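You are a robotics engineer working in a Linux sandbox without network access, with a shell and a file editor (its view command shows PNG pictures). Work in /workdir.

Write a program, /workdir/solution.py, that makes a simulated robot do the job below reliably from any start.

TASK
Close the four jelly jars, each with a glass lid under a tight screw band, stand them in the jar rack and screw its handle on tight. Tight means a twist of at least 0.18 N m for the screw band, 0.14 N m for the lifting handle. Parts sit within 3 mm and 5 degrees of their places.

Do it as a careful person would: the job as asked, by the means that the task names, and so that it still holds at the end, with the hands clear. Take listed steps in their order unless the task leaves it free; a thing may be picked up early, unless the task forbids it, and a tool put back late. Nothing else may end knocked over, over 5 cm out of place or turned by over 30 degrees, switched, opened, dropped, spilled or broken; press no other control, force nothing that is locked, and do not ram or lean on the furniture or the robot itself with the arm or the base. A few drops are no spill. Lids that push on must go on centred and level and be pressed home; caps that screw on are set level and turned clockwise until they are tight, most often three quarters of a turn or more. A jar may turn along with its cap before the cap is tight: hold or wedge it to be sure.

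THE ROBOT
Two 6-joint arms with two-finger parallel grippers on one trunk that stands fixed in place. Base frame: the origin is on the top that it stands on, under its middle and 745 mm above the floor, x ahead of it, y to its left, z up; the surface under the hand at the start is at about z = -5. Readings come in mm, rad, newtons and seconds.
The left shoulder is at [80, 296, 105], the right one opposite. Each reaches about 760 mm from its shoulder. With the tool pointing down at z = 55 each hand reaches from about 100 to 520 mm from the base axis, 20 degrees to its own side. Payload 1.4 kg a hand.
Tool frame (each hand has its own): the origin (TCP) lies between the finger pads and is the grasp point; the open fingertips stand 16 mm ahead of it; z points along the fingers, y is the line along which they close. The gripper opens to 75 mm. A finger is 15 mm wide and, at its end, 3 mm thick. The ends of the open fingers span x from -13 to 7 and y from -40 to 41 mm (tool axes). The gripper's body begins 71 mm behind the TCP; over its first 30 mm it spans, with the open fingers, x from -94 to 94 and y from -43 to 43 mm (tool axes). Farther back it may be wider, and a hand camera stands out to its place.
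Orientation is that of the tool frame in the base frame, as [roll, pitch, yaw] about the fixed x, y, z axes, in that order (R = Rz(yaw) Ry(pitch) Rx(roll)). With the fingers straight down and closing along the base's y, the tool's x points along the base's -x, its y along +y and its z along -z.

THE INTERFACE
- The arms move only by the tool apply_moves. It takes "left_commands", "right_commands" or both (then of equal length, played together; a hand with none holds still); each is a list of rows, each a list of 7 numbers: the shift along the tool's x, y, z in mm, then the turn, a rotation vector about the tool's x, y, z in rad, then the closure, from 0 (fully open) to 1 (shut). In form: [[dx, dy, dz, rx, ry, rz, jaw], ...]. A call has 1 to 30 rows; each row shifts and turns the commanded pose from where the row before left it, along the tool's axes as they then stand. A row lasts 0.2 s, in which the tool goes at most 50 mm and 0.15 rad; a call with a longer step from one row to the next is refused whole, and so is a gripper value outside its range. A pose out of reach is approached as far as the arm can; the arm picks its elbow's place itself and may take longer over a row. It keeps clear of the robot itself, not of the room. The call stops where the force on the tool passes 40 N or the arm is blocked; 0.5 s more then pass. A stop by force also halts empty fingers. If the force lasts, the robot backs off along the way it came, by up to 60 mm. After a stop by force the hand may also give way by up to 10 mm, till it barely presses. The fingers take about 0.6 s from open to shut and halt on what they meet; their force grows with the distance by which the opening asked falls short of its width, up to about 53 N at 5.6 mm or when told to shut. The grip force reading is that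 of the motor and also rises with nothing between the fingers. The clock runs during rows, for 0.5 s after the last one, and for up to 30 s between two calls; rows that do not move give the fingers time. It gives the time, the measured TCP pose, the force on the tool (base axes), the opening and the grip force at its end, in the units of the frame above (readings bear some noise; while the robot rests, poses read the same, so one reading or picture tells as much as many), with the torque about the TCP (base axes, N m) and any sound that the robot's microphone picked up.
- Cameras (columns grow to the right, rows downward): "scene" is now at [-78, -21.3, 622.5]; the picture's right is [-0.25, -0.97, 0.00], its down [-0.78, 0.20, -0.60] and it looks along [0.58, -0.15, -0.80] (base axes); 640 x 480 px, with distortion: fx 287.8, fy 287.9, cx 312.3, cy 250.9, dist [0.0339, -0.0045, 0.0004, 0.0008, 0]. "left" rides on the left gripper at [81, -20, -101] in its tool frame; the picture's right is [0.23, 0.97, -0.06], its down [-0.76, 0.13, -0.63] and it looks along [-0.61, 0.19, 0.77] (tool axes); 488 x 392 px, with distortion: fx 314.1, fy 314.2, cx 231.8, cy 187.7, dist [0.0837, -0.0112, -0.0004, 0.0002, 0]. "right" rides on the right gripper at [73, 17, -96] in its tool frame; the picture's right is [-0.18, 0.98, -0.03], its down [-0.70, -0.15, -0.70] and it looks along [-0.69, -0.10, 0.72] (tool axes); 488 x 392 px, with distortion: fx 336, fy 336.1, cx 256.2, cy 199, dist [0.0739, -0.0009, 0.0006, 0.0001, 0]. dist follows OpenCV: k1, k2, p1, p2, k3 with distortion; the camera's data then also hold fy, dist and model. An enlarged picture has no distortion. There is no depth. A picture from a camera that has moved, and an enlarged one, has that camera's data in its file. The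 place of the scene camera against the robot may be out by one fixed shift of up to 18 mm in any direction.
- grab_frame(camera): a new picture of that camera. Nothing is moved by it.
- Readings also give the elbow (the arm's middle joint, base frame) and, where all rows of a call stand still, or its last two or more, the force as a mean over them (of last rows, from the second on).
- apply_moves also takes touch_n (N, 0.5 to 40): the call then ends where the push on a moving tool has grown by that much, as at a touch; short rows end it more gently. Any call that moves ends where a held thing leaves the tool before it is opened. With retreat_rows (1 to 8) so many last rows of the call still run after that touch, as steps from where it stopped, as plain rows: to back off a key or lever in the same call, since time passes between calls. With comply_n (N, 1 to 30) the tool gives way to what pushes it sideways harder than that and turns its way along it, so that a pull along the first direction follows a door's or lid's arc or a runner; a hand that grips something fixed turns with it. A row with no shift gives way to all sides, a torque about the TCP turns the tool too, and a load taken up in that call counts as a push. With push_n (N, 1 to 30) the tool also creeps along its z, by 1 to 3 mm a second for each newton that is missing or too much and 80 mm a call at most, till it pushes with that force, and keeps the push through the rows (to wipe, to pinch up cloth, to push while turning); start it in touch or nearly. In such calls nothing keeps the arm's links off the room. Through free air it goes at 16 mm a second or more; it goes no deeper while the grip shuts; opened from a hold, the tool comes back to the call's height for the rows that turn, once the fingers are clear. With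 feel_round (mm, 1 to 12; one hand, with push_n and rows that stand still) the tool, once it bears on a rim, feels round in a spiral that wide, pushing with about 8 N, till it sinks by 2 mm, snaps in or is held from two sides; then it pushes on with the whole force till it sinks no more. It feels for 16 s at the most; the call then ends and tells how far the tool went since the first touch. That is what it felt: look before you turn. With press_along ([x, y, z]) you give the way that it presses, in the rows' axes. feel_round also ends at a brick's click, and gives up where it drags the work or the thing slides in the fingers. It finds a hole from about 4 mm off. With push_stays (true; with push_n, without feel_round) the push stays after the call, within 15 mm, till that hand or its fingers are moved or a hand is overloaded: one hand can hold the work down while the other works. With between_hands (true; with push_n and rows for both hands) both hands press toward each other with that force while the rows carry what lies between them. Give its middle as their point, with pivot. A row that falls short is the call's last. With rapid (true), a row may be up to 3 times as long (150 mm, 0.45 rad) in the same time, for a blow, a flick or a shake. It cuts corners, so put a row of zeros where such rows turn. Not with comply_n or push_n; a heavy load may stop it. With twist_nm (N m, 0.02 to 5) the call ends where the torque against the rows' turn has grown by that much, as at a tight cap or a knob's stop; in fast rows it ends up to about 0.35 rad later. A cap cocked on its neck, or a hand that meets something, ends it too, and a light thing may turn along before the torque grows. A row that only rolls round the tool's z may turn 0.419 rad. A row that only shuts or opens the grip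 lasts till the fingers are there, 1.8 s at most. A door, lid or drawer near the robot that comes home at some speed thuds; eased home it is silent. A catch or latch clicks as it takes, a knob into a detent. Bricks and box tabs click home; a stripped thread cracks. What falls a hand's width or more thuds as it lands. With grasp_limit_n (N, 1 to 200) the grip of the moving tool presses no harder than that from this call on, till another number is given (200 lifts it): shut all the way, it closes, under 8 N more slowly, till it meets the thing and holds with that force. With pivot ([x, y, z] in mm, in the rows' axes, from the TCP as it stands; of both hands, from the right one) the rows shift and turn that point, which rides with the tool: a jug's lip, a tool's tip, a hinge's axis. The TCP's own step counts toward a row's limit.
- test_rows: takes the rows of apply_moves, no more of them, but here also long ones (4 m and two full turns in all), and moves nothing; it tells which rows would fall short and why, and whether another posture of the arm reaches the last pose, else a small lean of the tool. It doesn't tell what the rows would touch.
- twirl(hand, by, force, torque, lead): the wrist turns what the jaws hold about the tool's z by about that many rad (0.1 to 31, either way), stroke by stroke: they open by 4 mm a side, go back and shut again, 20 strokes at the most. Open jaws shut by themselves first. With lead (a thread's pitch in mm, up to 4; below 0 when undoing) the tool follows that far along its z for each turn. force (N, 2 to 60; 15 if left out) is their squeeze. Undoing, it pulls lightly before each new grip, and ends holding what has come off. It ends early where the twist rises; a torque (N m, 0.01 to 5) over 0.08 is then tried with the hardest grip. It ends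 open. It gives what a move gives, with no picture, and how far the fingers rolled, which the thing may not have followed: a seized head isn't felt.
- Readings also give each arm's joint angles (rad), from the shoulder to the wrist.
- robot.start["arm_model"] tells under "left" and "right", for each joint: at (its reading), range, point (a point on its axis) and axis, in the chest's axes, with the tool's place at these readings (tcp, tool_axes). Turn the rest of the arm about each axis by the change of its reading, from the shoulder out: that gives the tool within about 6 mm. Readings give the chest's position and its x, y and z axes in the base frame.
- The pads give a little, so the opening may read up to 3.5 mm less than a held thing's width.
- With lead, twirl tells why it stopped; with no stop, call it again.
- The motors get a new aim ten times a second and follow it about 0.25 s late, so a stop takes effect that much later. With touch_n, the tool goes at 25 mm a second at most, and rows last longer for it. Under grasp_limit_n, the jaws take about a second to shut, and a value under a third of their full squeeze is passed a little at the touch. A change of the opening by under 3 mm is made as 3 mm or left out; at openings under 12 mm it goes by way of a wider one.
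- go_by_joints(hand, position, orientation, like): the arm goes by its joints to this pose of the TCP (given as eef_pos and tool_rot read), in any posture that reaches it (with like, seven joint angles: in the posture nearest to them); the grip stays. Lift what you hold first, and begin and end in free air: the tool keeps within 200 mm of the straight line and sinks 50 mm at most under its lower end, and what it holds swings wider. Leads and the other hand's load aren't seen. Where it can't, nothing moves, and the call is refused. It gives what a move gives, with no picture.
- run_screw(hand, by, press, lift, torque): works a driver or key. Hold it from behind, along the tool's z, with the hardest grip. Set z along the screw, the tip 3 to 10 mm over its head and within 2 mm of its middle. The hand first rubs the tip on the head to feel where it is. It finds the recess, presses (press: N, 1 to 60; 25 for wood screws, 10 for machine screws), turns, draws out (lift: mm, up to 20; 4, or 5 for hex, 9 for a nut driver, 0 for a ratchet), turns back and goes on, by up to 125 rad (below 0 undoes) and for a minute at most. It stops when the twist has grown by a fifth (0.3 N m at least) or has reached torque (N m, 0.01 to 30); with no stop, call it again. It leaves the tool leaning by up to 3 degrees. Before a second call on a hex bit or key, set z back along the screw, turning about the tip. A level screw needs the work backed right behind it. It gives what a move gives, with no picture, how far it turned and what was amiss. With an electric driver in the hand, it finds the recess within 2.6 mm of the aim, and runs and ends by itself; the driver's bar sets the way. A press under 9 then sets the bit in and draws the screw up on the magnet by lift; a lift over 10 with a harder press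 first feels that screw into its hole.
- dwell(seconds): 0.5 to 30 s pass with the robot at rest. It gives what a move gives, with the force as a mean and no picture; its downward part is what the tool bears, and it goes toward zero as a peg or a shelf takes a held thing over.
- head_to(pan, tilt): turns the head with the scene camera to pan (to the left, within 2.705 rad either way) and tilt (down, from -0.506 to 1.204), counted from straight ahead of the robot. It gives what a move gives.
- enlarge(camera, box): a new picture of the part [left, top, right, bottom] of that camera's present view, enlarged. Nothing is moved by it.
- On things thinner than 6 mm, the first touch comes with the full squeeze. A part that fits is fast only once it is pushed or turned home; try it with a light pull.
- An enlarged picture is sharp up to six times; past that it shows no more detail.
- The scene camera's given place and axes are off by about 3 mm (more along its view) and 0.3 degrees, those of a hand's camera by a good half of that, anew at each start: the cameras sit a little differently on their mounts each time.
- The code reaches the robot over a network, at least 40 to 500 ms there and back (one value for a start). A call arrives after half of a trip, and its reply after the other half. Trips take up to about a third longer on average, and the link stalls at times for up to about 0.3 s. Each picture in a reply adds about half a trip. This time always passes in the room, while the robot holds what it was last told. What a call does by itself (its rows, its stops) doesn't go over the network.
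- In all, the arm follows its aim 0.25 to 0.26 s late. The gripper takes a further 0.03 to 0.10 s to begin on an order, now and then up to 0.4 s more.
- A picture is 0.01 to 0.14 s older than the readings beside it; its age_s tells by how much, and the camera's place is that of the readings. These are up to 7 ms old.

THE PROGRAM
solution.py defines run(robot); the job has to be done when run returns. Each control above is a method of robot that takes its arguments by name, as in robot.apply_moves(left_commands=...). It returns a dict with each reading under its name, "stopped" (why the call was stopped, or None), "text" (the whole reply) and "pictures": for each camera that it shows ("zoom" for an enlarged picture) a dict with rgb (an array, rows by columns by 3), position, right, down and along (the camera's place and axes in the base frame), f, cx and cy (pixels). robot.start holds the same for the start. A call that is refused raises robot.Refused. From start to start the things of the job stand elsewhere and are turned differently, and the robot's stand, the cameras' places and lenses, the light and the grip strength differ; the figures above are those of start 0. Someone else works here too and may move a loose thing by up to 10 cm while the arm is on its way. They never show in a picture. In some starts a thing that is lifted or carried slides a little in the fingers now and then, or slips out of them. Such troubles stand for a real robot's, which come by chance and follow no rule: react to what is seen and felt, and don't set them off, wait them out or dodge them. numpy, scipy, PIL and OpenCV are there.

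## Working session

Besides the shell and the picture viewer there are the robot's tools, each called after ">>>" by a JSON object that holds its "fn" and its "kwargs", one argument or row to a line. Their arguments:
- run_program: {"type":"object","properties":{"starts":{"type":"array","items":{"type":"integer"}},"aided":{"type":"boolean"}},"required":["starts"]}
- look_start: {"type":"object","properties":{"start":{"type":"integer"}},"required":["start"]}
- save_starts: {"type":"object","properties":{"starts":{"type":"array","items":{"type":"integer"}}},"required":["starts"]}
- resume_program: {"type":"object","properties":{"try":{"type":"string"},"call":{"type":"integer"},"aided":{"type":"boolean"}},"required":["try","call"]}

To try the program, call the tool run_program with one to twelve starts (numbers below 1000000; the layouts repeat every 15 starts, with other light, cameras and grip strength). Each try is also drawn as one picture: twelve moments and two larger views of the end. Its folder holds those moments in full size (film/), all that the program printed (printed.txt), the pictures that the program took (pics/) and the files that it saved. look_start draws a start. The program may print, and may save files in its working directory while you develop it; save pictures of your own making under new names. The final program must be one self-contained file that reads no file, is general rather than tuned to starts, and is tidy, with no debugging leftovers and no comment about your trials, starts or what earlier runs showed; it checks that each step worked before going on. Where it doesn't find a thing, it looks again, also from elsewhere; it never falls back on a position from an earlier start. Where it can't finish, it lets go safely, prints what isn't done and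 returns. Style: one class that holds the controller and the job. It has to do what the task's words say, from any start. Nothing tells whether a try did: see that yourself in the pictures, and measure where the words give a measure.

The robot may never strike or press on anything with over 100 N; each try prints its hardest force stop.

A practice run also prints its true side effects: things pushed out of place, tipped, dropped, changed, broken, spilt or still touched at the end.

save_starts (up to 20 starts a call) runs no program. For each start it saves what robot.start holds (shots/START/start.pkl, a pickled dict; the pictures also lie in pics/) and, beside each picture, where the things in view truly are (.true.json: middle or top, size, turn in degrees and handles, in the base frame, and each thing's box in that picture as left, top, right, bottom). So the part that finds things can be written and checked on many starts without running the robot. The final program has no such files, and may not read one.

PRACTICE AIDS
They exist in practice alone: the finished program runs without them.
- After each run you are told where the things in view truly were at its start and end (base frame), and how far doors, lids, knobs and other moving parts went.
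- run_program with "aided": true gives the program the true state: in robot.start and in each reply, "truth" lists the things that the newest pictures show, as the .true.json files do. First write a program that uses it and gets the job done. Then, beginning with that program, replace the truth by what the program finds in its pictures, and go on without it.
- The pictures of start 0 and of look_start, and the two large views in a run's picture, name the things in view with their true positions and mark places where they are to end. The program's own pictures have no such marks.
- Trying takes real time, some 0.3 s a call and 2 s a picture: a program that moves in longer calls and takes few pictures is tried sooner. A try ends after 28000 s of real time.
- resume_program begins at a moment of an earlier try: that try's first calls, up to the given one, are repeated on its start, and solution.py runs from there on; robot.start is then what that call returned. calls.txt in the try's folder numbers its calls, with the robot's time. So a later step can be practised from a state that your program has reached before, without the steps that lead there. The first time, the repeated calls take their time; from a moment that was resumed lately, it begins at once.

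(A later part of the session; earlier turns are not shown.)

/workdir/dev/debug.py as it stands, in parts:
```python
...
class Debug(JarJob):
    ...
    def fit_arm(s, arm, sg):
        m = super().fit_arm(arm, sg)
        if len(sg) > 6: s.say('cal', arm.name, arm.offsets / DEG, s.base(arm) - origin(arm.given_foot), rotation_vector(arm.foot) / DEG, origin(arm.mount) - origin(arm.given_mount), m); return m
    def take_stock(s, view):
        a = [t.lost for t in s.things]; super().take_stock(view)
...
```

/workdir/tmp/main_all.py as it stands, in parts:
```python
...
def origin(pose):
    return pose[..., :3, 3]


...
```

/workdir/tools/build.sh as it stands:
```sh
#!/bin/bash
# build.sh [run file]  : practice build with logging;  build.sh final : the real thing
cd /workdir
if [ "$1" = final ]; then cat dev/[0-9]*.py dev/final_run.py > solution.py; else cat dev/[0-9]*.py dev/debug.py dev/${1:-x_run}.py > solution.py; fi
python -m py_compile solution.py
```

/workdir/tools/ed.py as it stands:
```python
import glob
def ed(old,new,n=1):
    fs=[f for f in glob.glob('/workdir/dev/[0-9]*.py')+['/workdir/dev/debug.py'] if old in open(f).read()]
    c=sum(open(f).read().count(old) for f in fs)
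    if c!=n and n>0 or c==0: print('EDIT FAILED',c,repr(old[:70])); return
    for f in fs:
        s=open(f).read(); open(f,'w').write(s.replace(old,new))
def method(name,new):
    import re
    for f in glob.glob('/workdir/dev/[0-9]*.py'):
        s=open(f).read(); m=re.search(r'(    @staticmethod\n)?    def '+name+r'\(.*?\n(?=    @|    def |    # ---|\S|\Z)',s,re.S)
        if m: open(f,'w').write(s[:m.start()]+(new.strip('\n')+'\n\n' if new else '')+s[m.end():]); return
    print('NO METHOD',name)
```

```bash
cd /workdir && cat dev/50_carry.py dev/60_job.py
```

```text
    # ---------------------------------------------------------------- picking and placing

    @staticmethod
    def grips(thing, tilts, leans=0.0):
        """Poses of the tool in a thing's frame.  Tilt is about the line of the pads, lean across it."""
        height, ahead = (thing.height - 11, 2) if thing.stage >= BANDED else GRIPS[thing.kind]
        across_bar = 90 * DEG * (thing.kind == "handle" and thing.pose[Z, Z] > 0.9)
        return shift(z=height) @ turn(Z, across_bar) @ turn(X, leans) @ turn(Y, -tilts) @ DOWN @ shift(z=-ahead)

    @staticmethod
    def backed(thing, poses):
        """Poses of the tool from which open fingers no longer reach a thing that they held."""
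        return poses @ shift(z=-66 if thing.kind == "jar" and thing.stage < BANDED else -36)

    def vantage(self, arm, pose, points, **scene):
        """A pose near the given one, and turned the same, from which a hand's camera sees these points best."""
        view = self.place_camera(self.lenses[arm.name], arm)
        tool = view.pose @ inv(arm.mount)
        visible = self.hand_outline(view, arm, tool)
        if arm.load:
            self.blank(view, visible, moved(tool @ arm.load_pose, self.hull(arm.load)))
        visible = cv2.erode(visible, np.ones((25, 25)), borderType=cv2.BORDER_CONSTANT, borderValue=0)
        offsets = np.mgrid[-100:101:20, -100:101:20, 0:61:20].reshape(3, -1).T
        poses = shift_to(offsets) @ pose
        _, seen = self.seen_share(view, visible, visible, self.project(view, moved(tool @ inv(poses), points)))
        costs = self.strain(arm, poses[:, None], 25 * (1 - seen) + norm(offsets, axis=1) / 20, grazing=False, **scene)
        return poses[np.argmin(costs)] if np.isfinite(costs.min()) else pose

    def locate(self, arm, thing, near):
        """Go to a pose near the given one and measure from there where a thing rests."""
        self.travel(arm, self.vantage(arm, near, moved(thing.pose, self.hull(thing)[::7])))
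        pose, score = self.measure(arm, thing, thing.pose)
        if score < GOOD_FIT:
            thing.lost = True
            self.take_stock(self.look(arm))
            raise RuntimeError(f"a {thing.kind} isn't where it should be")
        thing.pose = pose

    def grasp(self, arm, thing, force=200):
        """Shut the fingers and check by their opening that they hold the thing squarely."""
        self.set_fingers(arm, 0, force)
        if np.abs(np.subtract(WIDTHS[thing.kind], arm.width)).min() > 3:
            self.set_fingers(arm, FULL_OPENING)
            raise RuntimeError(f"the {arm.name} hand missed a {thing.kind}")

    def take_hold(self, arm, thing, grip, force=200):
        self.park(self.other(arm))
        self.locate(arm, thing, self.backed(thing, thing.pose @ grip))
        self.travel(arm, self.backed(thing, thing.pose @ grip), margin=10)
        self.settle(arm, thing.pose @ grip)
        self.grasp(arm, thing, force)

    def lift(self, arm, thing):
        """Raise a thing that the fingers have shut on."""
        held = inv(self.tool(arm)) @ thing.pose
        arm.load, arm.load_pose = thing, shift(y=-(held @ shift(z=norm(origin(held))))[Y, 3]) @ held
        self.straight(arm, shift(z=LIFT) @ self.tool(arm), 0.25)

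    def check_load(self, arm):
        """Measure how the load sits in the fingers."""
        thing, pose = arm.load, self.tool(arm) @ arm.load_pose
        view = self.look(arm, origin(pose @ shift(z=thing.height / 2)), np.hypot(thing.radius, thing.height / 2) + 8)
        tool = view.pose @ inv(arm.mount)
        edges = [(moved(arm.load_pose, body), mix) for body, mix in self.edges(thing)]
        slid, score = self.fit(view, edges, tool, (4, 1, 3, 0.7, 3, 0.7), 6, view.visible)
        if score < GOOD_FIT - 0.15:
            raise RuntimeError(f"a {thing.kind} has slipped in the {arm.name} hand")
        arm.load_pose = inv(tool) @ slid @ arm.load_pose

    def press(self, arm, force=5, **options):
        """Lower the load till it bears on something; returns its pose."""
        down = [float(value) for value in -self.tool(arm)[Z, :3]]
        self.send(arm, np.zeros((2, 6)), push_n=force, press_along=down, **options)
        arm.command = self.read_pose(arm.name)
        return self.tool(arm) @ arm.load_pose

    def seat(self, arm, goal, rim):
        """Lower the load to a pose inside a rim of that height, and feel for the way in if it lands on the rim."""
        above = shift(z=rim + 7) @ goal @ inv(arm.load_pose)
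        self.travel(arm, above, margin=10)
        self.settle(arm, above)
        for options in ({}, {"feel_round": 5}):
            if self.press(arm, **options)[Z, 3] < goal[Z, 3] + 0.55 * rim:
                return
        self.straight(arm, above, 0.25)
        raise RuntimeError(f"a {arm.load.kind} doesn't go down into its place")

    def let_go(self, arm, thing):
        if arm.load:
            pose = self.tool(arm) @ arm.load_pose
            thing.pose = levelled(pose, pose[Z, 3]) if pose[Z, Z] > 0.9 else pose
        arm.load = None
        self.set_fingers(arm, FULL_OPENING)
        self.straight(arm, self.backed(thing, self.tool(arm)))
        arm.command = self.read_pose(arm.name)

    def pick_costs(self, arm, thing, poses, grips):
        """How awkward it is to pick a thing at each of these poses with each of these grips."""
        picks = poses[..., None, :, :] @ grips
        stages = np.stack([picks, self.backed(thing, picks), shift(z=LIFT) @ picks], -3)
        return self.strain(arm, stages, ignore=[thing], width=FULL_OPENING)

    def put_costs(self, arm, thing, goals, grips, costs, rim=0.0, onto=None):
        """How awkward it is to put a thing at each of these poses with each of these grips."""
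        puts = goals[:, None] @ grips
        stages = np.stack([puts, self.backed(thing, puts), shift(z=rim + LIFT) @ puts], -3)
        return self.strain(arm, stages, costs, ignore=[thing, onto], width=FULL_OPENING)

    def plan_carry(self, things, tilts, goals, costs=0.0, **place):
        """The easiest way for either arm to take one of these things to one of the goals, or None."""
        plans = []
        for arm, thing in itertools.product(self.arms, things):
            spins = turn(Z, round_angles(24 if self.upright(thing) and thing.kind != "handle" else 2))
            grips = self.grips(thing, tilts)
            picks = self.pick_costs(arm, thing, thing.pose @ spins, grips)
            picks += self.random.uniform(0, 3 * thing.failures, picks.shape)
            extra = picks.min(0) + (tilts / (18 * DEG)) ** 2 * self.upright(thing) + np.reshape(costs, (-1, 1))
            puts = self.put_costs(arm, thing, goals, grips, extra + thing.failures, **place)
            goal, grip = np.unravel_index(np.argmin(puts), puts.shape)
            if np.isfinite(puts[goal, grip]):
                spin = spins[np.argmin(picks[:, grip])]
                plans.append(SimpleNamespace(cost=puts[goal, grip], arm=arm, thing=thing, grip=spin @ grips[grip],
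                                             goal=goals[goal] @ inv(spin)))
        return min(plans, key=lambda plan: plan.cost, default=None)

    def pick(self, plan):
        self.take_hold(plan.arm, plan.thing, plan.grip, SQUEEZE)
        self.lift(plan.arm, plan.thing)

    def free_spots(self, thing, arm):
        """Upright poses on bare table in every heading, with costs that favour room and an arm's easy reach."""
        places = CELLS[::3, ::3][self.on_table[::3, ::3]]
        cylinders = self.obstacles([thing])
        gaps = apart(places[:, None], cylinders) - cylinders[:, 2] - thing.radius
        reach = apart(places, self.base(arm))
        costs = (((np.maximum(100 - gaps, 0) / 30) ** 2).max(1) + np.maximum(130 - places[:, X], 0) / 10
                 + (np.maximum(np.abs(reach - 265) - 65, 0) / 15) ** 2 + apart(places, origin(thing.pose)) / 150)
        best = np.argsort(np.where(gaps.min(1) > 25, costs, np.inf))[:min(60, (gaps.min(1) > 25).sum())]
        return (shift_to(places[best])[:, None] @ HEADINGS[::2]).reshape(-1, 4, 4), np.repeat(costs[best], 12)

    def set_down(self, arm, goal):
        self.travel(arm, shift(z=LIFT) @ goal @ inv(arm.load_pose))
        self.check_load(arm)
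        self.straight(arm, shift(z=8) @ goal @ inv(arm.load_pose))
        if self.press(arm)[Z, 3] > goal[Z, 3] + 10:
            raise RuntimeError(f"something is in the way under a {arm.load.kind}")
        self.let_go(arm, arm.load)

    def put_aside(self, arm, receiver):
        """Set the load down as it was picked up, if possible within an arm's easy reach."""
        thing = arm.load
        goals, costs = self.free_spots(thing, receiver)
        goals = goals @ min(RESTS[thing.kind], key=lambda rest: abs(rest[Z, Z] - thing.pose[Z, Z]))
        costs = self.put_costs(arm, thing, goals, inv(arm.load_pose)[None], costs[:, None])
        if np.isinf(costs.min()):
            raise RuntimeError(f"there is no room for a {thing.kind}")
        self.set_down(arm, goals[np.argmin(costs)])

    def relocate(self, things, tilts, goals, costs):
        plan = self.plan_carry(things, tilts, goals, costs)
        if not plan:
            raise RuntimeError(f"no hand gets at a {things[0].kind}")
        self.pick(plan)
        self.set_down(plan.arm, plan.goal)

    def bring(self, things, receiver):
        """Move one of these like things into an arm's easy reach."""
        nearest = min(things, key=lambda thing: apart(origin(thing.pose), self.base(receiver)))
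        self.relocate(things, np.arange(-10, 51, 5) * DEG, *self.free_spots(nearest, receiver))

    def stand_up(self, thing, receiver):
        """Stand up a thing that lies on its side, or else lay it where that can be done next."""
        lying = min(RESTS[thing.kind], key=lambda rest: rest[Z, Z])
        spots, costs = self.free_spots(thing, receiver)
        tips = np.array([0, -7, 7, -14, 14]) * DEG
        stands = shift(z=12 * np.abs(np.sin(tips))) @ turn(Y, tips)
        raising = self.grips(thing, np.array([-60, -54, 64, 68]) * DEG)
        later = self.pick_costs(receiver, thing, spots[:, None] @ lying @ HEADINGS[::12], raising).min((1, 2))
        goals = np.concatenate([(spots[:, None] @ stands).reshape(-1, 4, 4), spots @ lying])
        costs = np.concatenate([(costs[:, None] + (tips / (8 * DEG)) ** 2).ravel(), costs + later + 20])
        tilts = np.array([-129, -114, -99, -84, -69, -63, -59, -55, -51, 55, 60, 64, 68, 84, 99, 114, 129, 144]) * DEG
        self.relocate([thing], tilts, goals, costs)

    # ---------------------------------------------------------------- screwing

    def rolled(self, arm, poses, roll):
        """Poses turned about the tool's z axis till the last joint stands at that angle, counted clockwise."""
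        for _ in range(3):
            poses = poses @ turn(Z, roll - arm.side * (self.angles(arm, poses)[..., 5] - arm.offsets[5]))
        return poses

    def stroke(self, arm, axis, angle, pitch, step, **options):
        """Swing the tool clockwise about the z axis of a frame, down a thread of that pitch, by a step a row.
        Returns the angle that it went and whether a rising twist ended it."""
        start = inv(axis) @ self.tool(arm, arm.command)
        angles = np.linspace(0, angle, int(abs(angle) / step) + 2)[1:]
        joints = self.angles(arm, axis @ shift(z=-pitch * angles / (2 * np.pi)) @ turn(Z, -angles) @ start)
        stopped = self.play(arm, joints, **options)
        if stopped and "twist" not in stopped:
            raise RuntimeError(f"the {arm.name} arm was stopped ({stopped})")
        short = rotation_vector(turn(Z, angle / 2) @ inv(axis) @ self.tool(arm) @ inv(start))[Z]
        return angle / 2 - short, bool(stopped)

    def roll_to(self, arm, roll, pitch=0.0, step=0.14, **options):
        """A stroke about the tool's own z axis till the last joint stands at that angle."""
        tool = self.tool(arm, arm.command)
        now = arm.side * (self.joints(arm, arm.command)[5] - arm.offsets[5])
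        extra = rotation_vector(inv(tool @ turn(Z, roll - now)) @ self.rolled(arm, tool, roll))[Z]
        return self.stroke(arm, tool @ DOWN, roll - now + extra, pitch, step, **options)

    def regrip_band(self, arm, jar):
        self.set_fingers(arm, FULL_OPENING)
        self.roll_to(arm, -ROLL)
        self.grasp(arm, jar, SQUEEZE)

    def plan_meeting(self, arm, jar):
        """A pose of a jar in the air at which one hand can turn its band, and the other hand's pose on its body."""
        holder, count = self.other(arm), 20000
        places = self.random.uniform((120, -260, 25), (500, 260, 170), (count, 3))
        swing, tilt, side, slant = self.random.uniform((-0.9, 0.2, -0.9, 1.5), (0.9, 0.8, 0.9, 1.8), (count, 4)).T
        heading = np.arctan2(*(places - self.base(arm)).T[1::-1]) + swing
        poses = shift_to(places) @ turn(Z, heading) @ turn(Y, -tilt)
        holds = poses @ shift(z=HOLD_HEIGHT) @ turn(Z, np.pi + side) @ turn(Y, -slant) @ DOWN
        costs = places[:, Z] / 30 + 4 * tilt + apart(places, origin(jar.pose)) / 100
        costs = self.strain(holder, np.stack([holds, holds @ shift(z=-65)], 1), costs, ignore=[jar], grazing=False)
        grip = self.grips(jar, 0.0)
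        turns = self.rolled(arm, (poses @ grip)[:, None], np.linspace(-ROLL, ROLL, 5))
        costs = self.strain(arm, turns, costs, ignore=[jar], load=(jar, inv(grip)), grazing=False)
        for index in np.argsort(costs)[:min(60, np.isfinite(costs).sum())]:
            gaps = self.clearance(arm, self.angles(arm, turns[index]), ignore=[jar],
                                  others_joints=self.angles(holder, holds[index]))
            if gaps.min() > 14:
                return poses[index], holds[index]
        raise RuntimeError("there is no room for both hands on a jar")

    # ---------------------------------------------------------------- the job

    def can_screw(self, arm, jar):
        """Whether a hand can turn a band on this jar where it stands."""
        grips = shift(*origin(jar.pose)[:2], np.array([[83.0], [127.0]])) @ DOWN
        turns = self.rolled(arm, grips, np.linspace(-ROLL, ROLL, 5))
        return self.strain(arm, np.concatenate([turns[0], turns[1, :1]])[None], ignore=[jar])[0] < 6

    def close_jar(self, jar):
        """The next step in closing a jar, with the arm to which the least has to be brought."""
        wanted = ["lid", "band"][jar.stage:]

        def errands(arm):
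            far = [min(apart(origin(part.pose), self.base(arm)) for part in self.known(kind)) > 490 for kind in wanted]
            return sum(far) + 1.1 * (not self.can_screw(arm, jar)) + apart(origin(jar.pose), self.base(arm)) / 9000

        arm = min(self.arms, key=errands)
        if not self.can_screw(arm, jar):
            self.bring([jar], arm)
        elif wanted:
            self.cover(arm, jar, wanted[0])
        else:
            self.screw_band(arm, jar)

    def cover(self, receiver, jar, kind):
        """Put a lid or a band on a jar, or else bring one nearer."""
        height, rim = SEATS[kind]
        goals = shift(*origin(jar.pose)[:2], height) @ HEADINGS
        plan = self.plan_carry(self.known(kind), np.arange(-10, 26, 5) * DEG, goals, rim=rim, onto=jar)
        if not plan:
            self.bring(self.known(kind), receiver)
            return
        arm, part = plan.arm, plan.thing
        self.pick(plan)
        self.locate(arm, jar, shift(z=rim + LIFT) @ plan.goal @ inv(arm.load_pose))
        self.check_load(arm)
        self.seat(arm, shift_to(origin(jar.pose @ shift(z=height)) - origin(plan.goal)) @ plan.goal, rim)
        self.let_go(arm, part)
        self.things = [thing for thing in self.things if thing is not part]
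        jar.stage, jar.height = jar.stage + 1, height + part.height
        self.locate(arm, jar, self.tool(arm))

    def screw_band(self, arm, jar):
        """Start a band's thread on the table, then lift the jar by it and tighten it against the other hand."""
        holder = self.other(arm)
        meeting, hold = self.plan_meeting(arm, jar)
        self.take_hold(arm, jar, inv(jar.pose) @ self.rolled(arm, jar.pose @ self.grips(jar, 0.0), -ROLL), SQUEEZE)
        if jar.stage == BANDED:
            self.straight(arm, shift(z=-1.5) @ self.tool(arm, arm.command))
            self.roll_to(arm, ROLL, BAND_PITCH)
            jar.stage, jar.height = THREADED, jar.height - 2.5
            self.regrip_band(arm, jar)
        self.lift(arm, jar)
        self.travel(arm, self.rolled(arm, meeting @ self.grips(jar, 0.0), -ROLL))
        self.check_load(arm)
        hold = shift_to(origin(self.tool(arm) @ arm.load_pose @ shift(z=HOLD_HEIGHT)) - origin(hold)) @ hold
        self.travel(holder, hold @ shift(z=-65))
        self.settle(holder, hold, 1.0)
        self.grasp(holder, jar)
        for _ in range(6):
            _, tight = self.roll_to(arm, ROLL, BAND_PITCH, 0.07, twist_nm=0.25)
            if tight:
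                jar.stage, jar.height = TIGHT, 94.0
                break
            self.regrip_band(arm, jar)
        self.set_fingers(holder, FULL_OPENING)
        self.straight(holder, self.tool(holder) @ shift(z=-65))
        self.park(holder)
        self.check_load(arm)
        self.put_aside(arm, self.keeper())

    def keeper(self):
        """The arm nearer to the rack."""
        return min(self.arms, key=lambda arm: apart(origin(self.rack), self.base(arm)))

    def find_fitting(self, arm, near, pose, edges):
        """Go to a pose near the given one and measure from there how far a part of the rack is from its pose."""
        points = moved(pose, np.vstack([body for body, _ in edges]))
        self.travel(arm, self.vantage(arm, near, points[::5]))
        view = self.look(arm, points.mean(0), np.ptp(points, axis=0).max() / 2 + 12)
        found, score = self.fit(view, edges, pose, (4, 4, 1, 0.2, 0.2, 0), 6, self.clear_sight(view, points.mean(0)))
        if score < GOOD_FIT - 0.15:
            raise RuntimeError("the rack isn't where it should be")
        return shift_to(origin(found) - origin(pose))

    def rack_jar(self, jars):
        """Stand one of the closed jars in the farthest empty ring, or else bring one nearer."""
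        racked = [origin(jar.pose) for jar in self.known("jar") if jar.stage == RACKED]
        rings = origin(self.rack @ HEADINGS[::6] @ shift(RING_OFFSET, RING_OFFSET))
        ring = max((ring for ring in rings if all(apart(ring, place) > 30 for place in racked)),
                   key=lambda ring: apart(ring, self.base(self.keeper())))
        plan = self.plan_carry(jars, np.arange(-10, 36, 5) * DEG, shift_to(ring) @ HEADINGS, rim=RING_HEIGHT)
        if not plan:
            self.bring(jars, self.keeper())
            return
        arm, jar = plan.arm, plan.thing
        self.pick(plan)
        above = shift(z=RING_HEIGHT + LIFT) @ plan.goal @ inv(arm.load_pose)
        correction = self.find_fitting(arm, above, shift_to(ring), EDGES["ring"])
        self.check_load(arm)
        self.seat(arm, correction @ plan.goal, RING_HEIGHT)
        self.let_go(arm, jar)
        jar.stage = RACKED

    def mount_handle(self, handle):
        """Put the standing handle on the rack's stud, or else bring it nearer."""
        height, rim = SEATS["handle"]
        plan = self.plan_carry([handle], np.arange(-10, 36, 5) * DEG, levelled(self.rack, height) @ HEADINGS, rim=rim)
        if not plan:
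            self.bring([handle], self.keeper())
            return
        arm = plan.arm
        self.pick(plan)
        above = shift(z=rim + LIFT) @ plan.goal @ inv(arm.load_pose)
        correction = self.find_fitting(arm, above, levelled(self.rack, POST_TOP), EDGES["stud"])
        self.check_load(arm)
        self.seat(arm, correction @ plan.goal, rim)

    def next_step(self):
        """Do the next step of the job; returns False if there is none."""
        self.search()
        jars = [jar for jar in self.known("jar") if jar.stage != RACKED]
        handle = self.known("handle")[0]
        lying = [thing for thing in jars or [handle] if not self.upright(thing)]
        unclosed = [jar for jar in jars if jar.stage < TIGHT]
        if lying:
            self.stand_up(lying[0], self.keeper())
        elif unclosed:
            self.close_jar(min(unclosed, key=lambda jar: (jar.failures // 3, -jar.stage, abs(jar.pose[Y, 3]))))
        elif jars:
            self.rack_jar(jars)
        elif handle.stage == OPEN:
            self.mount_handle(handle)
        else:
            return False
        return True
```

```bash
cd /workdir && python - <<'E'
import sys; sys.path.insert(0,'tools')
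from ed import *
ed("origin(arm.given_mount), m); return m", "origin(arm.given_mount), m)\n        return m")
E
tools/build.sh; for s in 44 46 51; do echo == $s; cut -c1-200 runs/016_start$s/log.txt | head -22; done
```

```text
== 44
[18 27]  fit take_stock [302.  242.9  41.1] d [5.4 2.9 0.1] [ 0. -0.  0.] 0.72 jar[295, 252, 37]y81t0
[19 27]  fit take_stock [270.1 389.8  40.2] d [ 6.8  6.5 -0.8] [ 0.1 -0.1  0. ] 0.69 jar[263, 400, 37]y-17t0
[20 27]  fit take_stock [425.7 361.2  40. ] d [ 5.7  4.5 -1. ] [ 0.2 -0.7  0. ] 0.66 jar[423, 372, 37]y8t0
[21 27]  fit take_stock [160.  353.7  39.1] d [-10.    0.4  -1.9] [0.2 0.3 0. ] 0.73 jar[151, 363, 37]y-78t0
[22 27]  fit take_stock [ 146.2 -157.9   10.9] d [2.9 2.1 3.4] [-0.1 -0.   0. ] 0.99 lid[137, -153, 4]y62t0
[23 27]  fit take_stock [ 209.  -183.6   10.2] d [2.4 3.  2.7] [-0.1  0.   0. ] 0.99 lid[200, -179, 4]y-89t0
[24 27]  fit take_stock [252.1 -87.8   9.5] d [5.5 2.2 2. ] [0.  0.1 0. ] 0.99 lid[244, -82, 4]y174t0
[25 27]  fit take_stock [ 330.8 -108.9   10. ] d [4.1 1.1 2.5] [-0.1 -0.1  0. ] 0.98 lid[324, -104, 4]y97t0
[26 27]  fit take_stock [ 450.1 -403.9   15.8] d [-9.9  6.1  5.3] [0.2 0.4 0. ] 0.97 band[445, -404, 7]y107t0
[27 27]  fit take_stock [ 428.2 -253.7   14.6] d [-8.5 -0.4  4.1] [0.2 0.3 0. ] 0.97 band[423, -251, 7]y-156t0
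[28 27]  fit take_stock [ 409.3 -102.1   14.7] d [-4.  -2.1  4.2] [0.  0.3 0. ] 0.97 band[405, -97, 7]y-3t0
[29 27]  fit take_stock [ 154.1 -243.    16.6] d [0.8 0.4 6.1] [0.2 0.4 0. ] 0.92 band[146, -240, 7]y157t0
[30 27]  fit take_stock [324.3 545.5   9.1] d [-2.4  5.  -1.6] [-0.2  0.2 -1.5] 0.38 handle[329, 544, 7]y-138t99
[30 27]  fit take_stock [330.6 547.2   3.8] d [-0.8 10.1 -6.9] [-0.1  0.   3. ] 0.80 handle[329, 544, 7]y-138t99
[30 27]  fit take_stock [319.7 538.7   9.4] d [-2.9 -2.5 -1.2] [-0.   0.1  1.7] 0.28 handle[329, 544, 7]y-138t99
[30 27]  fit take_stock [327.9 543.2   8.1] d [-1.1 -5.4 -2.5] [ 0.5 -0.  -4. ] 0.40 handle[329, 544, 7]y-138t99
[30 27]  fit take_stock [330.7 535.1  11.5] d [-8.8  0.7  0.8] [-0.1  0.1 -1.2] 0.17 handle[329, 544, 7]y-138t99
[30 27] stock jar[302.  242.9  41.1] jar[270.1 389.8  40.2] jar[425.7 361.2  40. ] jar[160.  353.7  39.1] lid[ 146.2 -157.9   10.9] lid[ 209.  -183.6   10.2] lid[252.1 -87.8   9.5] lid[ 330.8 -108.9  
[39 68] Traceback (most recent call last):
  File "solution.py", line 1421, in run
    j.survey()
    ~~~~~~~~^^
== 46
[18 24]  fit take_stock [140.2 -40.8  43.1] d [ 3.6 -0.8  2.1] [ 0.  -0.1  0. ] 0.74 jar[148, -39, 37]y58t0
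[19 24]  fit take_stock [427.1 156.8  41.1] d [ 3.7 -3.2  0.1] [ 0.1 -0.1  0. ] 0.69 jar[435, 161, 37]y124t0
[20 24]  fit take_stock [180.2 101.   41.6] d [3.6 1.  0.6] [-0.   0.2  0. ] 0.75 jar[187, 104, 37]y146t0
[21 24]  fit take_stock [317.1 175.6  40.5] d [ 3.8  2.3 -0.5] [-0.1  0.1  0. ] 0.73 jar[324, 180, 37]y-168t0
[22 24]  fit take_stock [ 160.8 -216.3   10. ] d [4.1 0.4 2.5] [ 0.  -0.1  0. ] 0.98 lid[170, -217, 3]y-90t0
[23 24]  fit take_stock [ 231.3 -251.8    9.9] d [1.3 1.5 2.4] [-0.   0.1  0. ] 0.99 lid[241, -252, 3]y-177t0
[24 24]  fit take_stock [ 446.1 -359.3   10.6] d [2.7 0.7 3.1] [-0.1 -0.1  0. ] 0.97 lid[460, -361, 3]y-108t0
[25 24]  fit take_stock [ 215.6 -602.3    8.1] d [2.3 1.1 0.6] [-0.1 -0.1  0. ] 0.97 lid[227, -607, 3]y91t0
[26 24]  fit take_stock [ 386.9 -598.5   13.8] d [-3.1  8.1  3.3] [0.3 0.2 0. ] 0.97 band[402, -605, 6]y143t0
[27 24]  fit take_stock [ 290.6 -558.7   13.4] d [-2.8  4.6  2.9] [0.3 0.1 0. ] 0.95 band[304, -564, 6]y-74t0
[28 24]  fit take_stock [ 161.3 -558.8   14. ] d [-2.1  4.6  3.5] [0.3 0.1 0. ] 0.99 band[173, -566, 6]y29t0
[29 24]  fit take_stock [ 234.7 -345.4   15.1] d [1.4 1.3 4.6] [0.2 0.1 0. ] 0.96 band[247, -349, 6]y153t0
[30 24]  fit take_stock [334.9  87.3   3.7] d [ 3.   1.1 -7. ] [-0.  -0.6  2.4] 0.85 handle[328, 82, 6]y129t99
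[30 24]  fit take_stock [335.2  88.4   8.3] d [ 2.   0.9 -2.4] [-0.1 -0.2  7.8] 0.38 handle[328, 82, 6]y129t99
[30 24]  fit take_stock [334.9  87.3   3.7] d [ 3.2  0.4 -6.9] [ -0.   -0.5 -11.6] 0.83 handle[328, 82, 6]y129t99
[30 24]  fit take_stock [332.7  86.7   6.6] d [-5.  -0.9 -4. ] [ 0.  -0.1  9. ] 0.48 handle[328, 82, 6]y129t99
[30 24]  fit take_stock [332.8  86.8   6.5] d [-5.   0.3 -4.1] [ 0.  -0.1 -4.8] 0.53 handle[328, 82, 6]y129t99
[30 24] stock jar[140.2 -40.8  43.1] jar[427.1 156.8  41.1] jar[180.2 101.   41.6] jar[317.1 175.6  40.5] lid[ 160.8 -216.3   10. ] lid[ 231.3 -251.8    9.9] lid[ 446.1 -359.3   10.6] lid[ 215.6 -602.
[39 58] Traceback (most recent call last):
  File "solution.py", line 1421, in run
    j.survey()
    ~~~~~~~~^^
== 51
[18 26]  fit take_stock [261.5 630.9  42.3] d [11.5 20.9  1.3] [0.4 0.2 0. ] 0.45 jar[264, 627, 37]y-78t0
[19 26]  fit take_stock [266.1 641.5  40.7] d [-7.2  8.1 -0.3] [-0.1 -0.2  0. ] 0.48 jar[264, 627, 37]y-78t0
[20 26]  fit take_stock [200.  -60.7   8.9] d [3.3 2.6 1.4] [0.1 0.  0. ] 0.98 lid[198, -73, 3]y-158t0
[21 26]  fit take_stock [296.4  32.5   9.2] d [3.  2.5 1.7] [ 0.1 -0.1  0. ] 0.97 lid[296, 21, 3]y-23t0
[22 26]  fit take_stock [359.6  79.8  11. ] d [-0.4 -0.2  3.5] [ 0.2 -0.2  0. ] 0.98 lid[361, 69, 3]y171t0
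[23 26]  fit take_stock [373.4 -50.9   9.5] d [3.4 2.4 2. ] [ 0.2 -0.1  0. ] 0.93 lid[374, -64, 3]y-37t0
[24 26]  fit take_stock [120.2  58.8  12.2] d [ 0.2 -1.2  1.7] [-0.4  0.8  0. ] 0.84 band[118, 49, 6]y-139t0
[25 26]  fit take_stock [338.7 211.2  13.9] d [ 2.  -2.2  3.4] [0.  0.3 0. ] 0.92 band[340, 202, 6]y-99t0
[26 26]  fit take_stock [248.4 140.4  13.9] d [ 1.7 -3.   3.4] [-0.2  0.7  0. ] 0.94 band[249, 131, 6]y44t0
[27 26]  fit take_stock [117.6 149.3  15.6] d [-2.4  2.6  5.1] [-0.2  0.8  0. ] 0.86 band[117, 141, 6]y-62t0
[28 26]  fit take_stock [250.5 549.    5.4] d [ 5.7 -0.5 -5.2] [-0.   0.4 -3.5] 0.68 handle[248, 547, 6]y-4t99
[28 26]  fit take_stock [250.5 549.    5.4] d [ 5.6  0.9 -5.2] [-0.   0.3 10.5] 0.67 handle[248, 547, 6]y-4t99
[28 26]  fit take_stock [250.5 548.9   5.5] d [ 5.3 -1.8 -5.1] [  0.    0.3 -17.4] 0.69 handle[248, 547, 6]y-4t99
[28 26]  fit take_stock [250.  548.3   6.3] d [-5.  -0.6 -4.4] [-0.   0.   3.7] 0.61 handle[248, 547, 6]y-4t99
[28 26]  fit take_stock [249.2 546.8   8.1] d [-3.5 -0.4 -2.5] [-0.1 -0.1 -9.7] 0.56 handle[248, 547, 6]y-4t99
[28 26] stock lid[200.  -60.7   8.9] lid[296.4  32.5   9.2] lid[359.6  79.8  11. ] lid[373.4 -50.9   9.5] band[120.2  58.8  12.2] band[338.7 211.2  13.9] band[248.4 140.4  13.9] band[117.6 149.3  15.6
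[33 41]  fit take_stock [261.3 635.2  39.2] d [ 1.3  1.9 -1.8] [ 0.1 -0.1  0. ] 0.51 jar[264, 627, 37]y-78t0
[34 41]  fit take_stock [244.6 609.1  43.1] d [-2.1  2.5  2.1] [ 0.4 -0.2  0. ] 0.29 jar[264, 627, 37]y-78t0
[43 71] Traceback (most recent call last):
  File "solution.py", line 1421, in run
    j.survey()
    ~~~~~~~~^^
```

>>> {"fn": "run_program", "kwargs": {
  "starts": [46,51],
  "aided": true
}}

```text
start 46: the program ran to its end; ended at 308 s after 137 calls; force stops 0; side effects: jr band1 is still touched; jr jar3 is still touched; picture: runs/017_start46/film.png
truly, at the start (base frame, mm): jar rack middle [388.0, -103.0, 61.0], turned 19.0 degrees; quince jelly jar middle [324.0, 180.0, 37.0], turned -168.0 degrees; glass lid middle [170.0, -217.0, 3.0], turned -90.0 degrees; quince jelly jar middle [187.0, 104.0, 37.0], turned 146.0 degrees; glass lid middle [460.0, -361.0, 3.0], turned -108.0 degrees; quince jelly jar middle [435.0, 161.0, 37.0], turned 124.0 degrees; glass lid middle [241.0, -252.0, 3.0], turned -177.0 degrees; quince jelly jar middle [148.0, -39.0, 37.0], turned 58.0 degrees; glass lid middle [227.0, -607.0, 3.0], turned 91.0 degrees; screw band middle [173.0, -566.0, 6.0], turned 29.0 degrees; screw band middle [247.0, -349.0, 6.0], turned 153.0 degrees; screw band middle [304.0, -564.0, 6.0], turned -74.0 degrees; lifting handle middle [328.0, 82.0, 6.0], turned 129.0 degrees; water bath pot middle [472.0, 374.0, 87.0], turned -74.0 degrees; leaflet middle [661.0, -108.0, 128.0], turned -91.0 degrees; copper preserving pan middle [609.0, -528.0, 49.0], turned -61.0 degrees
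truly, at the end (base frame, mm): jar rack middle [388.0, -103.0, 61.0], turned 19.0 degrees; quince jelly jar middle [324.0, 180.0, 37.0], turned -168.0 degrees; glass lid middle [170.0, -217.0, 3.0], turned -90.0 degrees; quince jelly jar middle [187.0, 104.0, 37.0], turned 146.0 degrees; glass lid middle [460.0, -361.0, 3.0], turned -108.0 degrees; quince jelly jar middle [435.0, 161.0, 37.0], turned 124.0 degrees; glass lid middle [163.0, -96.0, 126.0], turned 131.0 degrees; quince jelly jar middle [166.0, -74.0, 90.0], turned 6.0 degrees; glass lid middle [227.0, -607.0, 3.0], turned 91.0 degrees; screw band middle [173.0, -566.0, 6.0], turned 29.0 degrees; screw band middle [163.0, -95.0, 126.0], turned 10.0 degrees; screw band middle [304.0, -564.0, 6.0], turned -74.0 degrees; screw band middle [402.0, -605.0, 6.0], turned 143.0 degrees; lifting handle middle [328.0, 82.0, 6.0], turned 129.0 degrees
ERR the right arm was stopped (stopped in row 27 (right hand): the torque grew by the amount asked; the commanded pose is now the measured one)
308.4 457.5589063167572

start 51: the program ran to its end; ended at 406 s after 161 calls; force stops 0; side effects: jr jar1 is still touched; jr band1 is still touched; picture: runs/017_start51/film.png
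truly, at the start (base frame, mm): jar rack middle [265.0, 339.0, 61.0], turned -82.0 degrees; quince jelly jar middle [264.0, 627.0, 37.0], turned -78.0 degrees; glass lid middle [361.0, 69.0, 3.0], turned 171.0 degrees; quince jelly jar middle [50.0, 578.0, 37.0], turned 41.0 degrees; glass lid middle [198.0, -73.0, 3.0], turned -158.0 degrees; quince jelly jar middle [129.0, 814.0, 37.0], turned 171.0 degrees; glass lid middle [296.0, 21.0, 3.0], turned -23.0 degrees; quince jelly jar middle [180.0, 722.0, 37.0], turned -103.0 degrees; glass lid middle [374.0, -64.0, 3.0], turned -37.0 degrees; screw band middle [118.0, 49.0, 6.0], turned -139.0 degrees; screw band middle [249.0, 131.0, 6.0], turned 44.0 degrees; screw band middle [340.0, 202.0, 6.0], turned -99.0 degrees; screw band middle [117.0, 141.0, 6.0], turned -62.0 degrees; lifting handle middle [248.0, 547.0, 6.0], turned -4.0 degrees; leaflet middle [598.0, 398.0, 128.0], turned -69.0 degrees; copper preserving pan middle [674.0, -55.0, 49.0], turned -62.0 degrees
truly, at the end (base frame, mm): jar rack middle [265.0, 339.0, 61.0], turned -82.0 degrees; quince jelly jar middle [264.0, 627.0, 37.0], turned -78.0 degrees; quince jelly jar middle [200.0, 166.0, 95.0], turned -91.0 degrees; glass lid middle [200.0, 181.0, 135.0], turned -138.0 degrees; quince jelly jar middle [129.0, 814.0, 37.0], turned 171.0 degrees; glass lid middle [296.0, 21.0, 3.0], turned -23.0 degrees; quince jelly jar middle [180.0, 722.0, 37.0], turned -103.0 degrees; screw band middle [118.0, 49.0, 6.0], turned -139.0 degrees; screw band middle [200.0, 180.0, 135.0], turned -139.0 degrees; screw band middle [340.0, 202.0, 6.0], turned -99.0 degrees; screw band middle [117.0, 141.0, 6.0], turned -62.0 degrees; lifting handle middle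 [248.0, 547.0, 6.0], turned -4.0 degrees
ERR the left arm was stopped (stopped in row 23 (left hand): the torque grew by the amount asked; the commanded pose is now the measured one)
405.9 600.8862302303314
```

```bash
cd /workdir && for s in 46 51; do echo == $s; grep -v 'fit take_stock' runs/017_start$s/log.txt | cut -c1-220 | head -70; done
```

```text
== 46
[29 24] stock jar[180.1 101.   41.6] jar[426.9 156.8  41.4] jar[140.3 -40.8  43.3] jar[317.3 175.6  40.3] lid[ 161.  -216.5    9.6] lid[ 231.3 -251.7    9.8] lid[ 215.6 -602.2    8.2] band[ 387.1 -598.8   13.6] band[ 290
[32 32] stock lid[ 448.4 -361.2   11.2]
[47 74] cal left [-0.2  0.6 -0.1  2.8 -0.7 -4.6] [ 5.5 -3.3  0.1] [ 0.8 -0.5  0. ] [-0.7  1.5 -1.1] [4.7 1.8 1.3 1.8 1.  1.3 2.1]
[63 123] cal right [ 0.   0.1  0.4 -4.   0.2  2.5] [-23.2  -3.7   4.2] [-0.3 -0.5  0. ] [-0.7 -0.8 -1. ] [1.9 2.3 2.5 1.5 1.7 1.8 1.7]
[64 127] STEP
[64 127] plan close_jar/cover ('right', 'lid', array([ 231., -252.,    2.]), array([140., -41.,  76.]), 'tilt', 5, 'cost', 0.1) 1.0s
[66 132]  fit locate [ 232.5 -254.4    5.8] d [ 1.2 -2.6 -4. ] [0.  0.1 0. ] 1.00 lid[241, -252, 3]y-177t0
[72 141]  grasp right F[-0.8 -0.7 -1. ] T[0.02, -0.01, -0.02] w41.3
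[75 146]  fit locate [141.3 -41.7  39.6] d [ 1.  -0.9 -3.6] [0.1 0.4 0. ] 0.74 jar[148, -39, 37]y58t0
[76 146]  fit cover [197.2 -60.  117.1] d [0.3 0.2 0.7] [-0.1  0.   0. ] 0.99 lid[205, -57, 102]y-117t1
[82 155]  press {} [141.9 -42.9  88.2] -> [141.6 -43.3  86.1] F[-0.1  0.5  0.9] T[0.01, 0.01, 0.0] w41.3 None
[83 174]  press {'feel_round': 5} [141.6 -43.3  86.1] -> [139.6 -40.9  75. ] F[-1.4 -2.4  7. ] T[0.09, -0.03, 0.02] w41.3 None
[87 178]  fit locate [141.1 -41.7  44.4] d [-0.3  0.1  0.3] [ 0.  -0.5  0. ] 0.89 lid[147, -39, 79]y-117t0 jar[148, -39, 37]y57t0
[87 178] STEP
[87 178] plan close_jar/cover ('right', 'band', array([ 235., -346.,    4.]), array([141., -42.,  79.]), 'tilt', 5, 'cost', 0.1) 0.9s
[89 184]  fit locate [ 237.5 -350.9   10.2] d [ 2.6 -5.3 -4.6] [-0.1  0.3  0. ] 0.98 band[247, -349, 6]y153t0
[95 193]  grasp right F[0.4 0.1 0.2] T[0.02, 0.0, -0.01] w50.9
[98 199]  fit locate [141.  -42.   44.9] d [ 0.1 -0.3  0.5] [ 0.2 -0.1 -0. ] 0.83 lid[147, -39, 79]y-117t0 jar[148, -39, 37]y57t0
[99 199]  fit cover [201.  -61.2 143.9] d [0.2 0.4 0.7] [ 0.2 -0.7 -0.1] 0.99 band[208, -58, 134]y-118t1
[105 208]  press {} [140.1 -41.5  96.8] -> [140.4 -42.8  94. ] F[0.2 1.5 1.9] T[-0.06, 0.02, -0.01] w50.9 None
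[106 227]  press {'feel_round': 5} [140.4 -42.8  94. ] -> [141.7 -41.   78.1] F[-1.5 -1.1  9.6] T[0.27, -0.09, -0.02] w50.9 None
[110 232]  fit locate [140.1 -43.2  49.8] d [-0.9 -1.2  0.5] [ 0.5  0.2 -0. ] 0.78 lid[147, -40, 79]y-117t0 jar[147, -40, 37]y58t0 band[147, -40, 85]y-118t0
[110 232] STEP
[112 237]  fit locate [141.2 -43.7  49.1] d [ 1.1 -0.3 -0.8] [-0.4  0.6  0. ] 0.79 lid[147, -40, 79]y-117t0 jar[147, -40, 37]y58t0 band[147, -40, 85]y-118t0
[118 247]  grasp right F[-0.5 -0.2  0.1] T[-0.03, -0.02, -0.04] w50.9
[120 255]  stroke 235 235 False [140.4 -40.8  88.1] F[-0.5 -0.3  4.1] T[0.03, -0.12, 0.04] w50.9 Tax 0.04
[123 265]  grasp right F[-0.3 -1.6  0.5] T[0.02, -0.03, 0.01] w50.6
[126 269]  fit screw_band [ 157.1 -102.3  137.3] d [0.3 0.  0.5] [ 0.2 -0.3 -0.1] 0.83 lid[163, -99, 131]y-168t29 jar[165, -77, 95]y7t29 band[162, -100, 135]y-6t29
[129 277]  grasp left F[ 0.9 -0.2 -0.1] T[-0.15, 0.01, -0.01] w55.4
[132 291]  stroke 244 244 False [157.9 -99.5 137.5] F[ 0.  -0.6 -2.6] T[0.12, -0.08, 0.04] w50.6 Tax 0.07
[136 302]  grasp right F[0.7 0.  0.1] T[-0.06, -0.02, 0.0] w50.9
[137 308] !! ['stopped in row 27 (right hand): the torque grew by the amount asked; the commanded pose is now the measured one']
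[137 308] Traceback (most recent call last):
  File "solution.py", line 1423, in run
    while j.next_step() and not any(a.load for a in j.arms) and sum(t.stage==TIGHT for t in j.things)<2: pass
          ~~~~~~~~~~~^^
  File "solution.py", line 1413, in next_step
    s.say('STEP'); s.marks[s.spy.n] = copy.deepcopy(s.state()); return super().next_step()
                                                                       ~~~~~~~~~~~~~~~~~^^
  File "solution.py", line 1336, in next_step
    self.close_jar(min(unclosed, key=lambda jar: (jar.failures // 3, -jar.stage, abs(jar.pose[Y, 3]))))
    ~~~~~~~~~~~~~~^^^^^^^^^^^^^^^^^^^^^^^^^^^^^^^^^^^^^^^^^^^^^^^^^^^^^^^^^^^^^^^^^^^^^^^^^^^^^^^^^^^^^
  File "solution.py", line 1230, in close_jar
    self.screw_band(arm, jar)
    ~~~~~~~~~~~~~~~^^^^^^^^^^
  File "solution.py", line 1268, in screw_band
    _, tight = self.roll_to(arm, ROLL, BAND_PITCH, 0.07, twist_nm=0.25)
               ~~~~~~~~~~~~^^^^^^^^^^^^^^^^^^^^^^^^^^^^^^^^^^^^^^^^^^^^
  File "solution.py", line 1181, in roll_to
    return self.stroke(arm, tool @ DOWN, roll - now + extra, pitch, step, **options)
           ~~~~~~~~~~~^^^^^^^^^^^^^^^^^^^^^^^^^^^^^^^^^^^^^^^^^^^^^^^^^^^^^^^^^^^^^^
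  File "solution.py", line 1409, in stroke
    r = super().stroke(arm, axis, angle, *a, **k)
  File "solution.py", line 1172, in stroke
    raise RuntimeError(f"the {arm.name} arm was stopped ({stopped})")
RuntimeError: the right arm was stopped (stopped in row 27 (right hand): the torque grew by the amount asked; the commanded pose is now the measured one)

== 51
[29 26] stock jar[262.4 633.1  42.8] lid[200.  -60.6   8.8] lid[296.3  32.5   9.3] lid[359.5  79.9  11.1] lid[373.2 -50.8   9.8] band[119.7  58.7  14. ] band[338.2 211.1  14.5] band[117.8 149.6  14.6] band[248.2 140.4  1
[48 86] cal left [-0.1  0.5 -0.3 -1.2  0.4 -0.4] [-5.6  8.4  0.6] [-0.2 -1.   0. ] [-0.2  0.3 -0.2] [2.1 1.5 2.2 1.1 1.4 0.7 2.1]
[64 133] cal right [ 0.3  0.3  0.5  2.4 -0.7  0.3] [14.8  6.1  0.9] [-1.  -1.4  0. ] [-1.9 -0.3  4.6] [2.2 1.5 2.1 2.3 1.5 1.9 1.2]
[65 140] STEP
[76 155] stock jar[ 48.2 587.3  39.9]
[80 167] stock jar[173.3 730.9  44. ]
[83 171] stock jar[123.6 825.   44.5]
[83 171] plan close_jar/cover ('left', 'lid', array([200., -61.,   1.]), array([ 48., 587.,  76.]), 'tilt', 0, 'cost', 0.0) 1.3s
[86 195]  fit locate [199.7 -64.8  10.1] d [-0.2 -4.2  1.3] [-0.1  0.   0. ] 1.00 lid[198, -73, 3]y-158t0
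[92 205]  grasp left F[ 1.  -0.8  0.6] T[-0.08, -0.01, 0.02] w41.4
[96 217]  fit locate [ 48.3 589.7  38.4] d [ 0.1  2.4 -1.5] [-0.2  0.1  0. ] 0.60 jar[50, 578, 37]y41t0
[97 217]  fit cover [130.5 587.2 117.5] d [-0.6  0.   1.2] [-0.2 -0.9 -0. ] 1.00 lid[131, 577, 101]y8t0
[103 228]  press {} [ 48.8 590.5  86. ] -> [ 48.4 590.   83. ] F[1.3 0.6 0.5] T[-0.05, 0.0, 0.01] w41.4 None
[104 246]  press {'feel_round': 5} [ 48.4 590.   83. ] -> [ 52.7 592.7  74.8] F[-3.7  2.3  7.8] T[0.01, -0.01, 0.03] w41.4 None
[108 252]  fit locate [ 49.1 589.5  45.1] d [ 0.8 -0.4  2.2] [0.5 1.2 0. ] 0.91 jar[50, 579, 37]y40t0 lid[51, 579, 79]y7t0
[108 252] STEP
[108 252] plan close_jar/cover ('left', 'band', array([248., 140.,   4.]), array([ 48., 589.,  79.]), 'tilt', 0, 'cost', 0.0) 1.2s
[110 260]  fit locate [249.2 140.   11.6] d [ 1.  -0.4 -2.7] [-0.1  0.   0. ] 0.97 band[249, 131, 6]y44t0
[116 270]  grasp left F[-0.4 -0.6  0.4] T[0.0, -0.05, 0.01] w50.8
[119 278]  fit locate [ 49.2 589.3  44.7] d [-0.2 -0.1 -0.3] [-0.1 -0.1 -0. ] 0.86 jar[50, 579, 37]y40t0 lid[51, 579, 79]y7t0
[120 278]  fit cover [110.1 610.5 129.3] d [-0.1 -0.3  1.2] [-0.4 -0.7 -0. ] 1.00 band[111, 602, 116]y179t0
[126 288]  press {} [ 50.4 589.1  97.4] -> [ 50.2 588.6  94.4] F[0.5 2.2 1.2] T[-0.02, 0.0, -0.02] w50.8 None
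[127 307]  press {'feel_round': 5} [ 50.2 588.6  94.4] -> [ 50.5 591.4  79.1] F[-2.6  2.   9.3] T[0.05, -0.05, -0.02] w50.8 None
[131 312]  fit locate [ 48.  589.6  50. ] d [-1.3  0.2  0.7] [ 1.1 -0.6  0. ] 0.85 jar[50, 579, 37]y41t0 lid[50, 579, 79]y8t0 band[50, 579, 85]y179t0
[131 312] STEP
[133 318]  fit locate [ 47.8 590.1  49.9] d [-0.1  0.8 -0. ] [-0.8  0.2 -0. ] 0.88 jar[50, 579, 37]y41t0 lid[50, 579, 79]y8t0 band[50, 579, 85]y179t0
[139 329]  grasp left F[-0.2  1.6  0.1] T[0.04, -0.01, 0.01] w50.2
[141 338]  stroke 235 235 False [ 46.1 594.5  89.6] F[0.3 3.1 4.6] T[-0.1, -0.06, 0.0] w50.2 Tax -0.00
[144 348]  grasp left F[-0.1  1.9  0. ] T[0.02, -0.03, 0.03] w50.6
[148 361]  fit screw_band [195.6 192.6 149. ] d [ 1.3 -0.2  0.8] [ 0.1 -0.   0.1] 0.91 jar[195, 169, 101]y-90t21 lid[193, 185, 141]y-124t21 band[194, 185, 144]y-164t21
[153 373]  grasp right F[-0.7 -2.3 -0.1] T[0.23, -0.02, 0.06] w55.0
[156 388]  stroke 249 248 False [192.6 193.2 147. ] F[ 2.4 -1.4 -0.7] T[0.24, 0.32, -0.05] w50.4 Tax 0.06
[160 400]  grasp left F[-1.7  0.9  0.3] T[-0.05, -0.13, 0.07] w50.4
[161 406] !! ['stopped in row 23 (left hand): the torque grew by the amount asked; the commanded pose is now the measured one']
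[161 406] Traceback (most recent call last):
  File "solution.py", line 1423, in run
    while j.next_step() and not any(a.load for a in j.arms) and sum(t.stage==TIGHT for t in j.things)<2: pass
          ~~~~~~~~~~~^^
  File "solution.py", line 1413, in next_step
    s.say('STEP'); s.marks[s.spy.n] = copy.deepcopy(s.state()); return super().next_step()
                                                                       ~~~~~~~~~~~~~~~~~^^
  File "solution.py", line 1336, in next_step
    self.close_jar(min(unclosed, key=lambda jar: (jar.failures // 3, -jar.stage, abs(jar.pose[Y, 3]))))
    ~~~~~~~~~~~~~~^^^^^^^^^^^^^^^^^^^^^^^^^^^^^^^^^^^^^^^^^^^^^^^^^^^^^^^^^^^^^^^^^^^^^^^^^^^^^^^^^^^^^
  File "solution.py", line 1230, in close_jar
    self.screw_band(arm, jar)
    ~~~~~~~~~~~~~~~^^^^^^^^^^
  File "solution.py", line 1268, in screw_band
    _, tight = self.roll_to(arm, ROLL, BAND_PITCH, 0.07, twist_nm=0.25)
               ~~~~~~~~~~~~^^^^^^^^^^^^^^^^^^^^^^^^^^^^^^^^^^^^^^^^^^^^
  File "solution.py", line 1181, in roll_to
    return self.stroke(arm, tool @ DOWN, roll - now + extra, pitch, step, **options)
           ~~~~~~~~~~~^^^^^^^^^^^^^^^^^^^^^^^^^^^^^^^^^^^^^^^^^^^^^^^^^^^^^^^^^^^^^^
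  File "solution.py", line 1409, in stroke
    r = super().stroke(arm, axis, angle, *a, **k)
  File "solution.py", line 1172, in stroke
    raise RuntimeError(f"the {arm.name} arm was stopped ({stopped})")
RuntimeError: the left arm was stopped (stopped in row 23 (left hand): the torque grew by the amount asked; the commanded pose is now the measured one)
```

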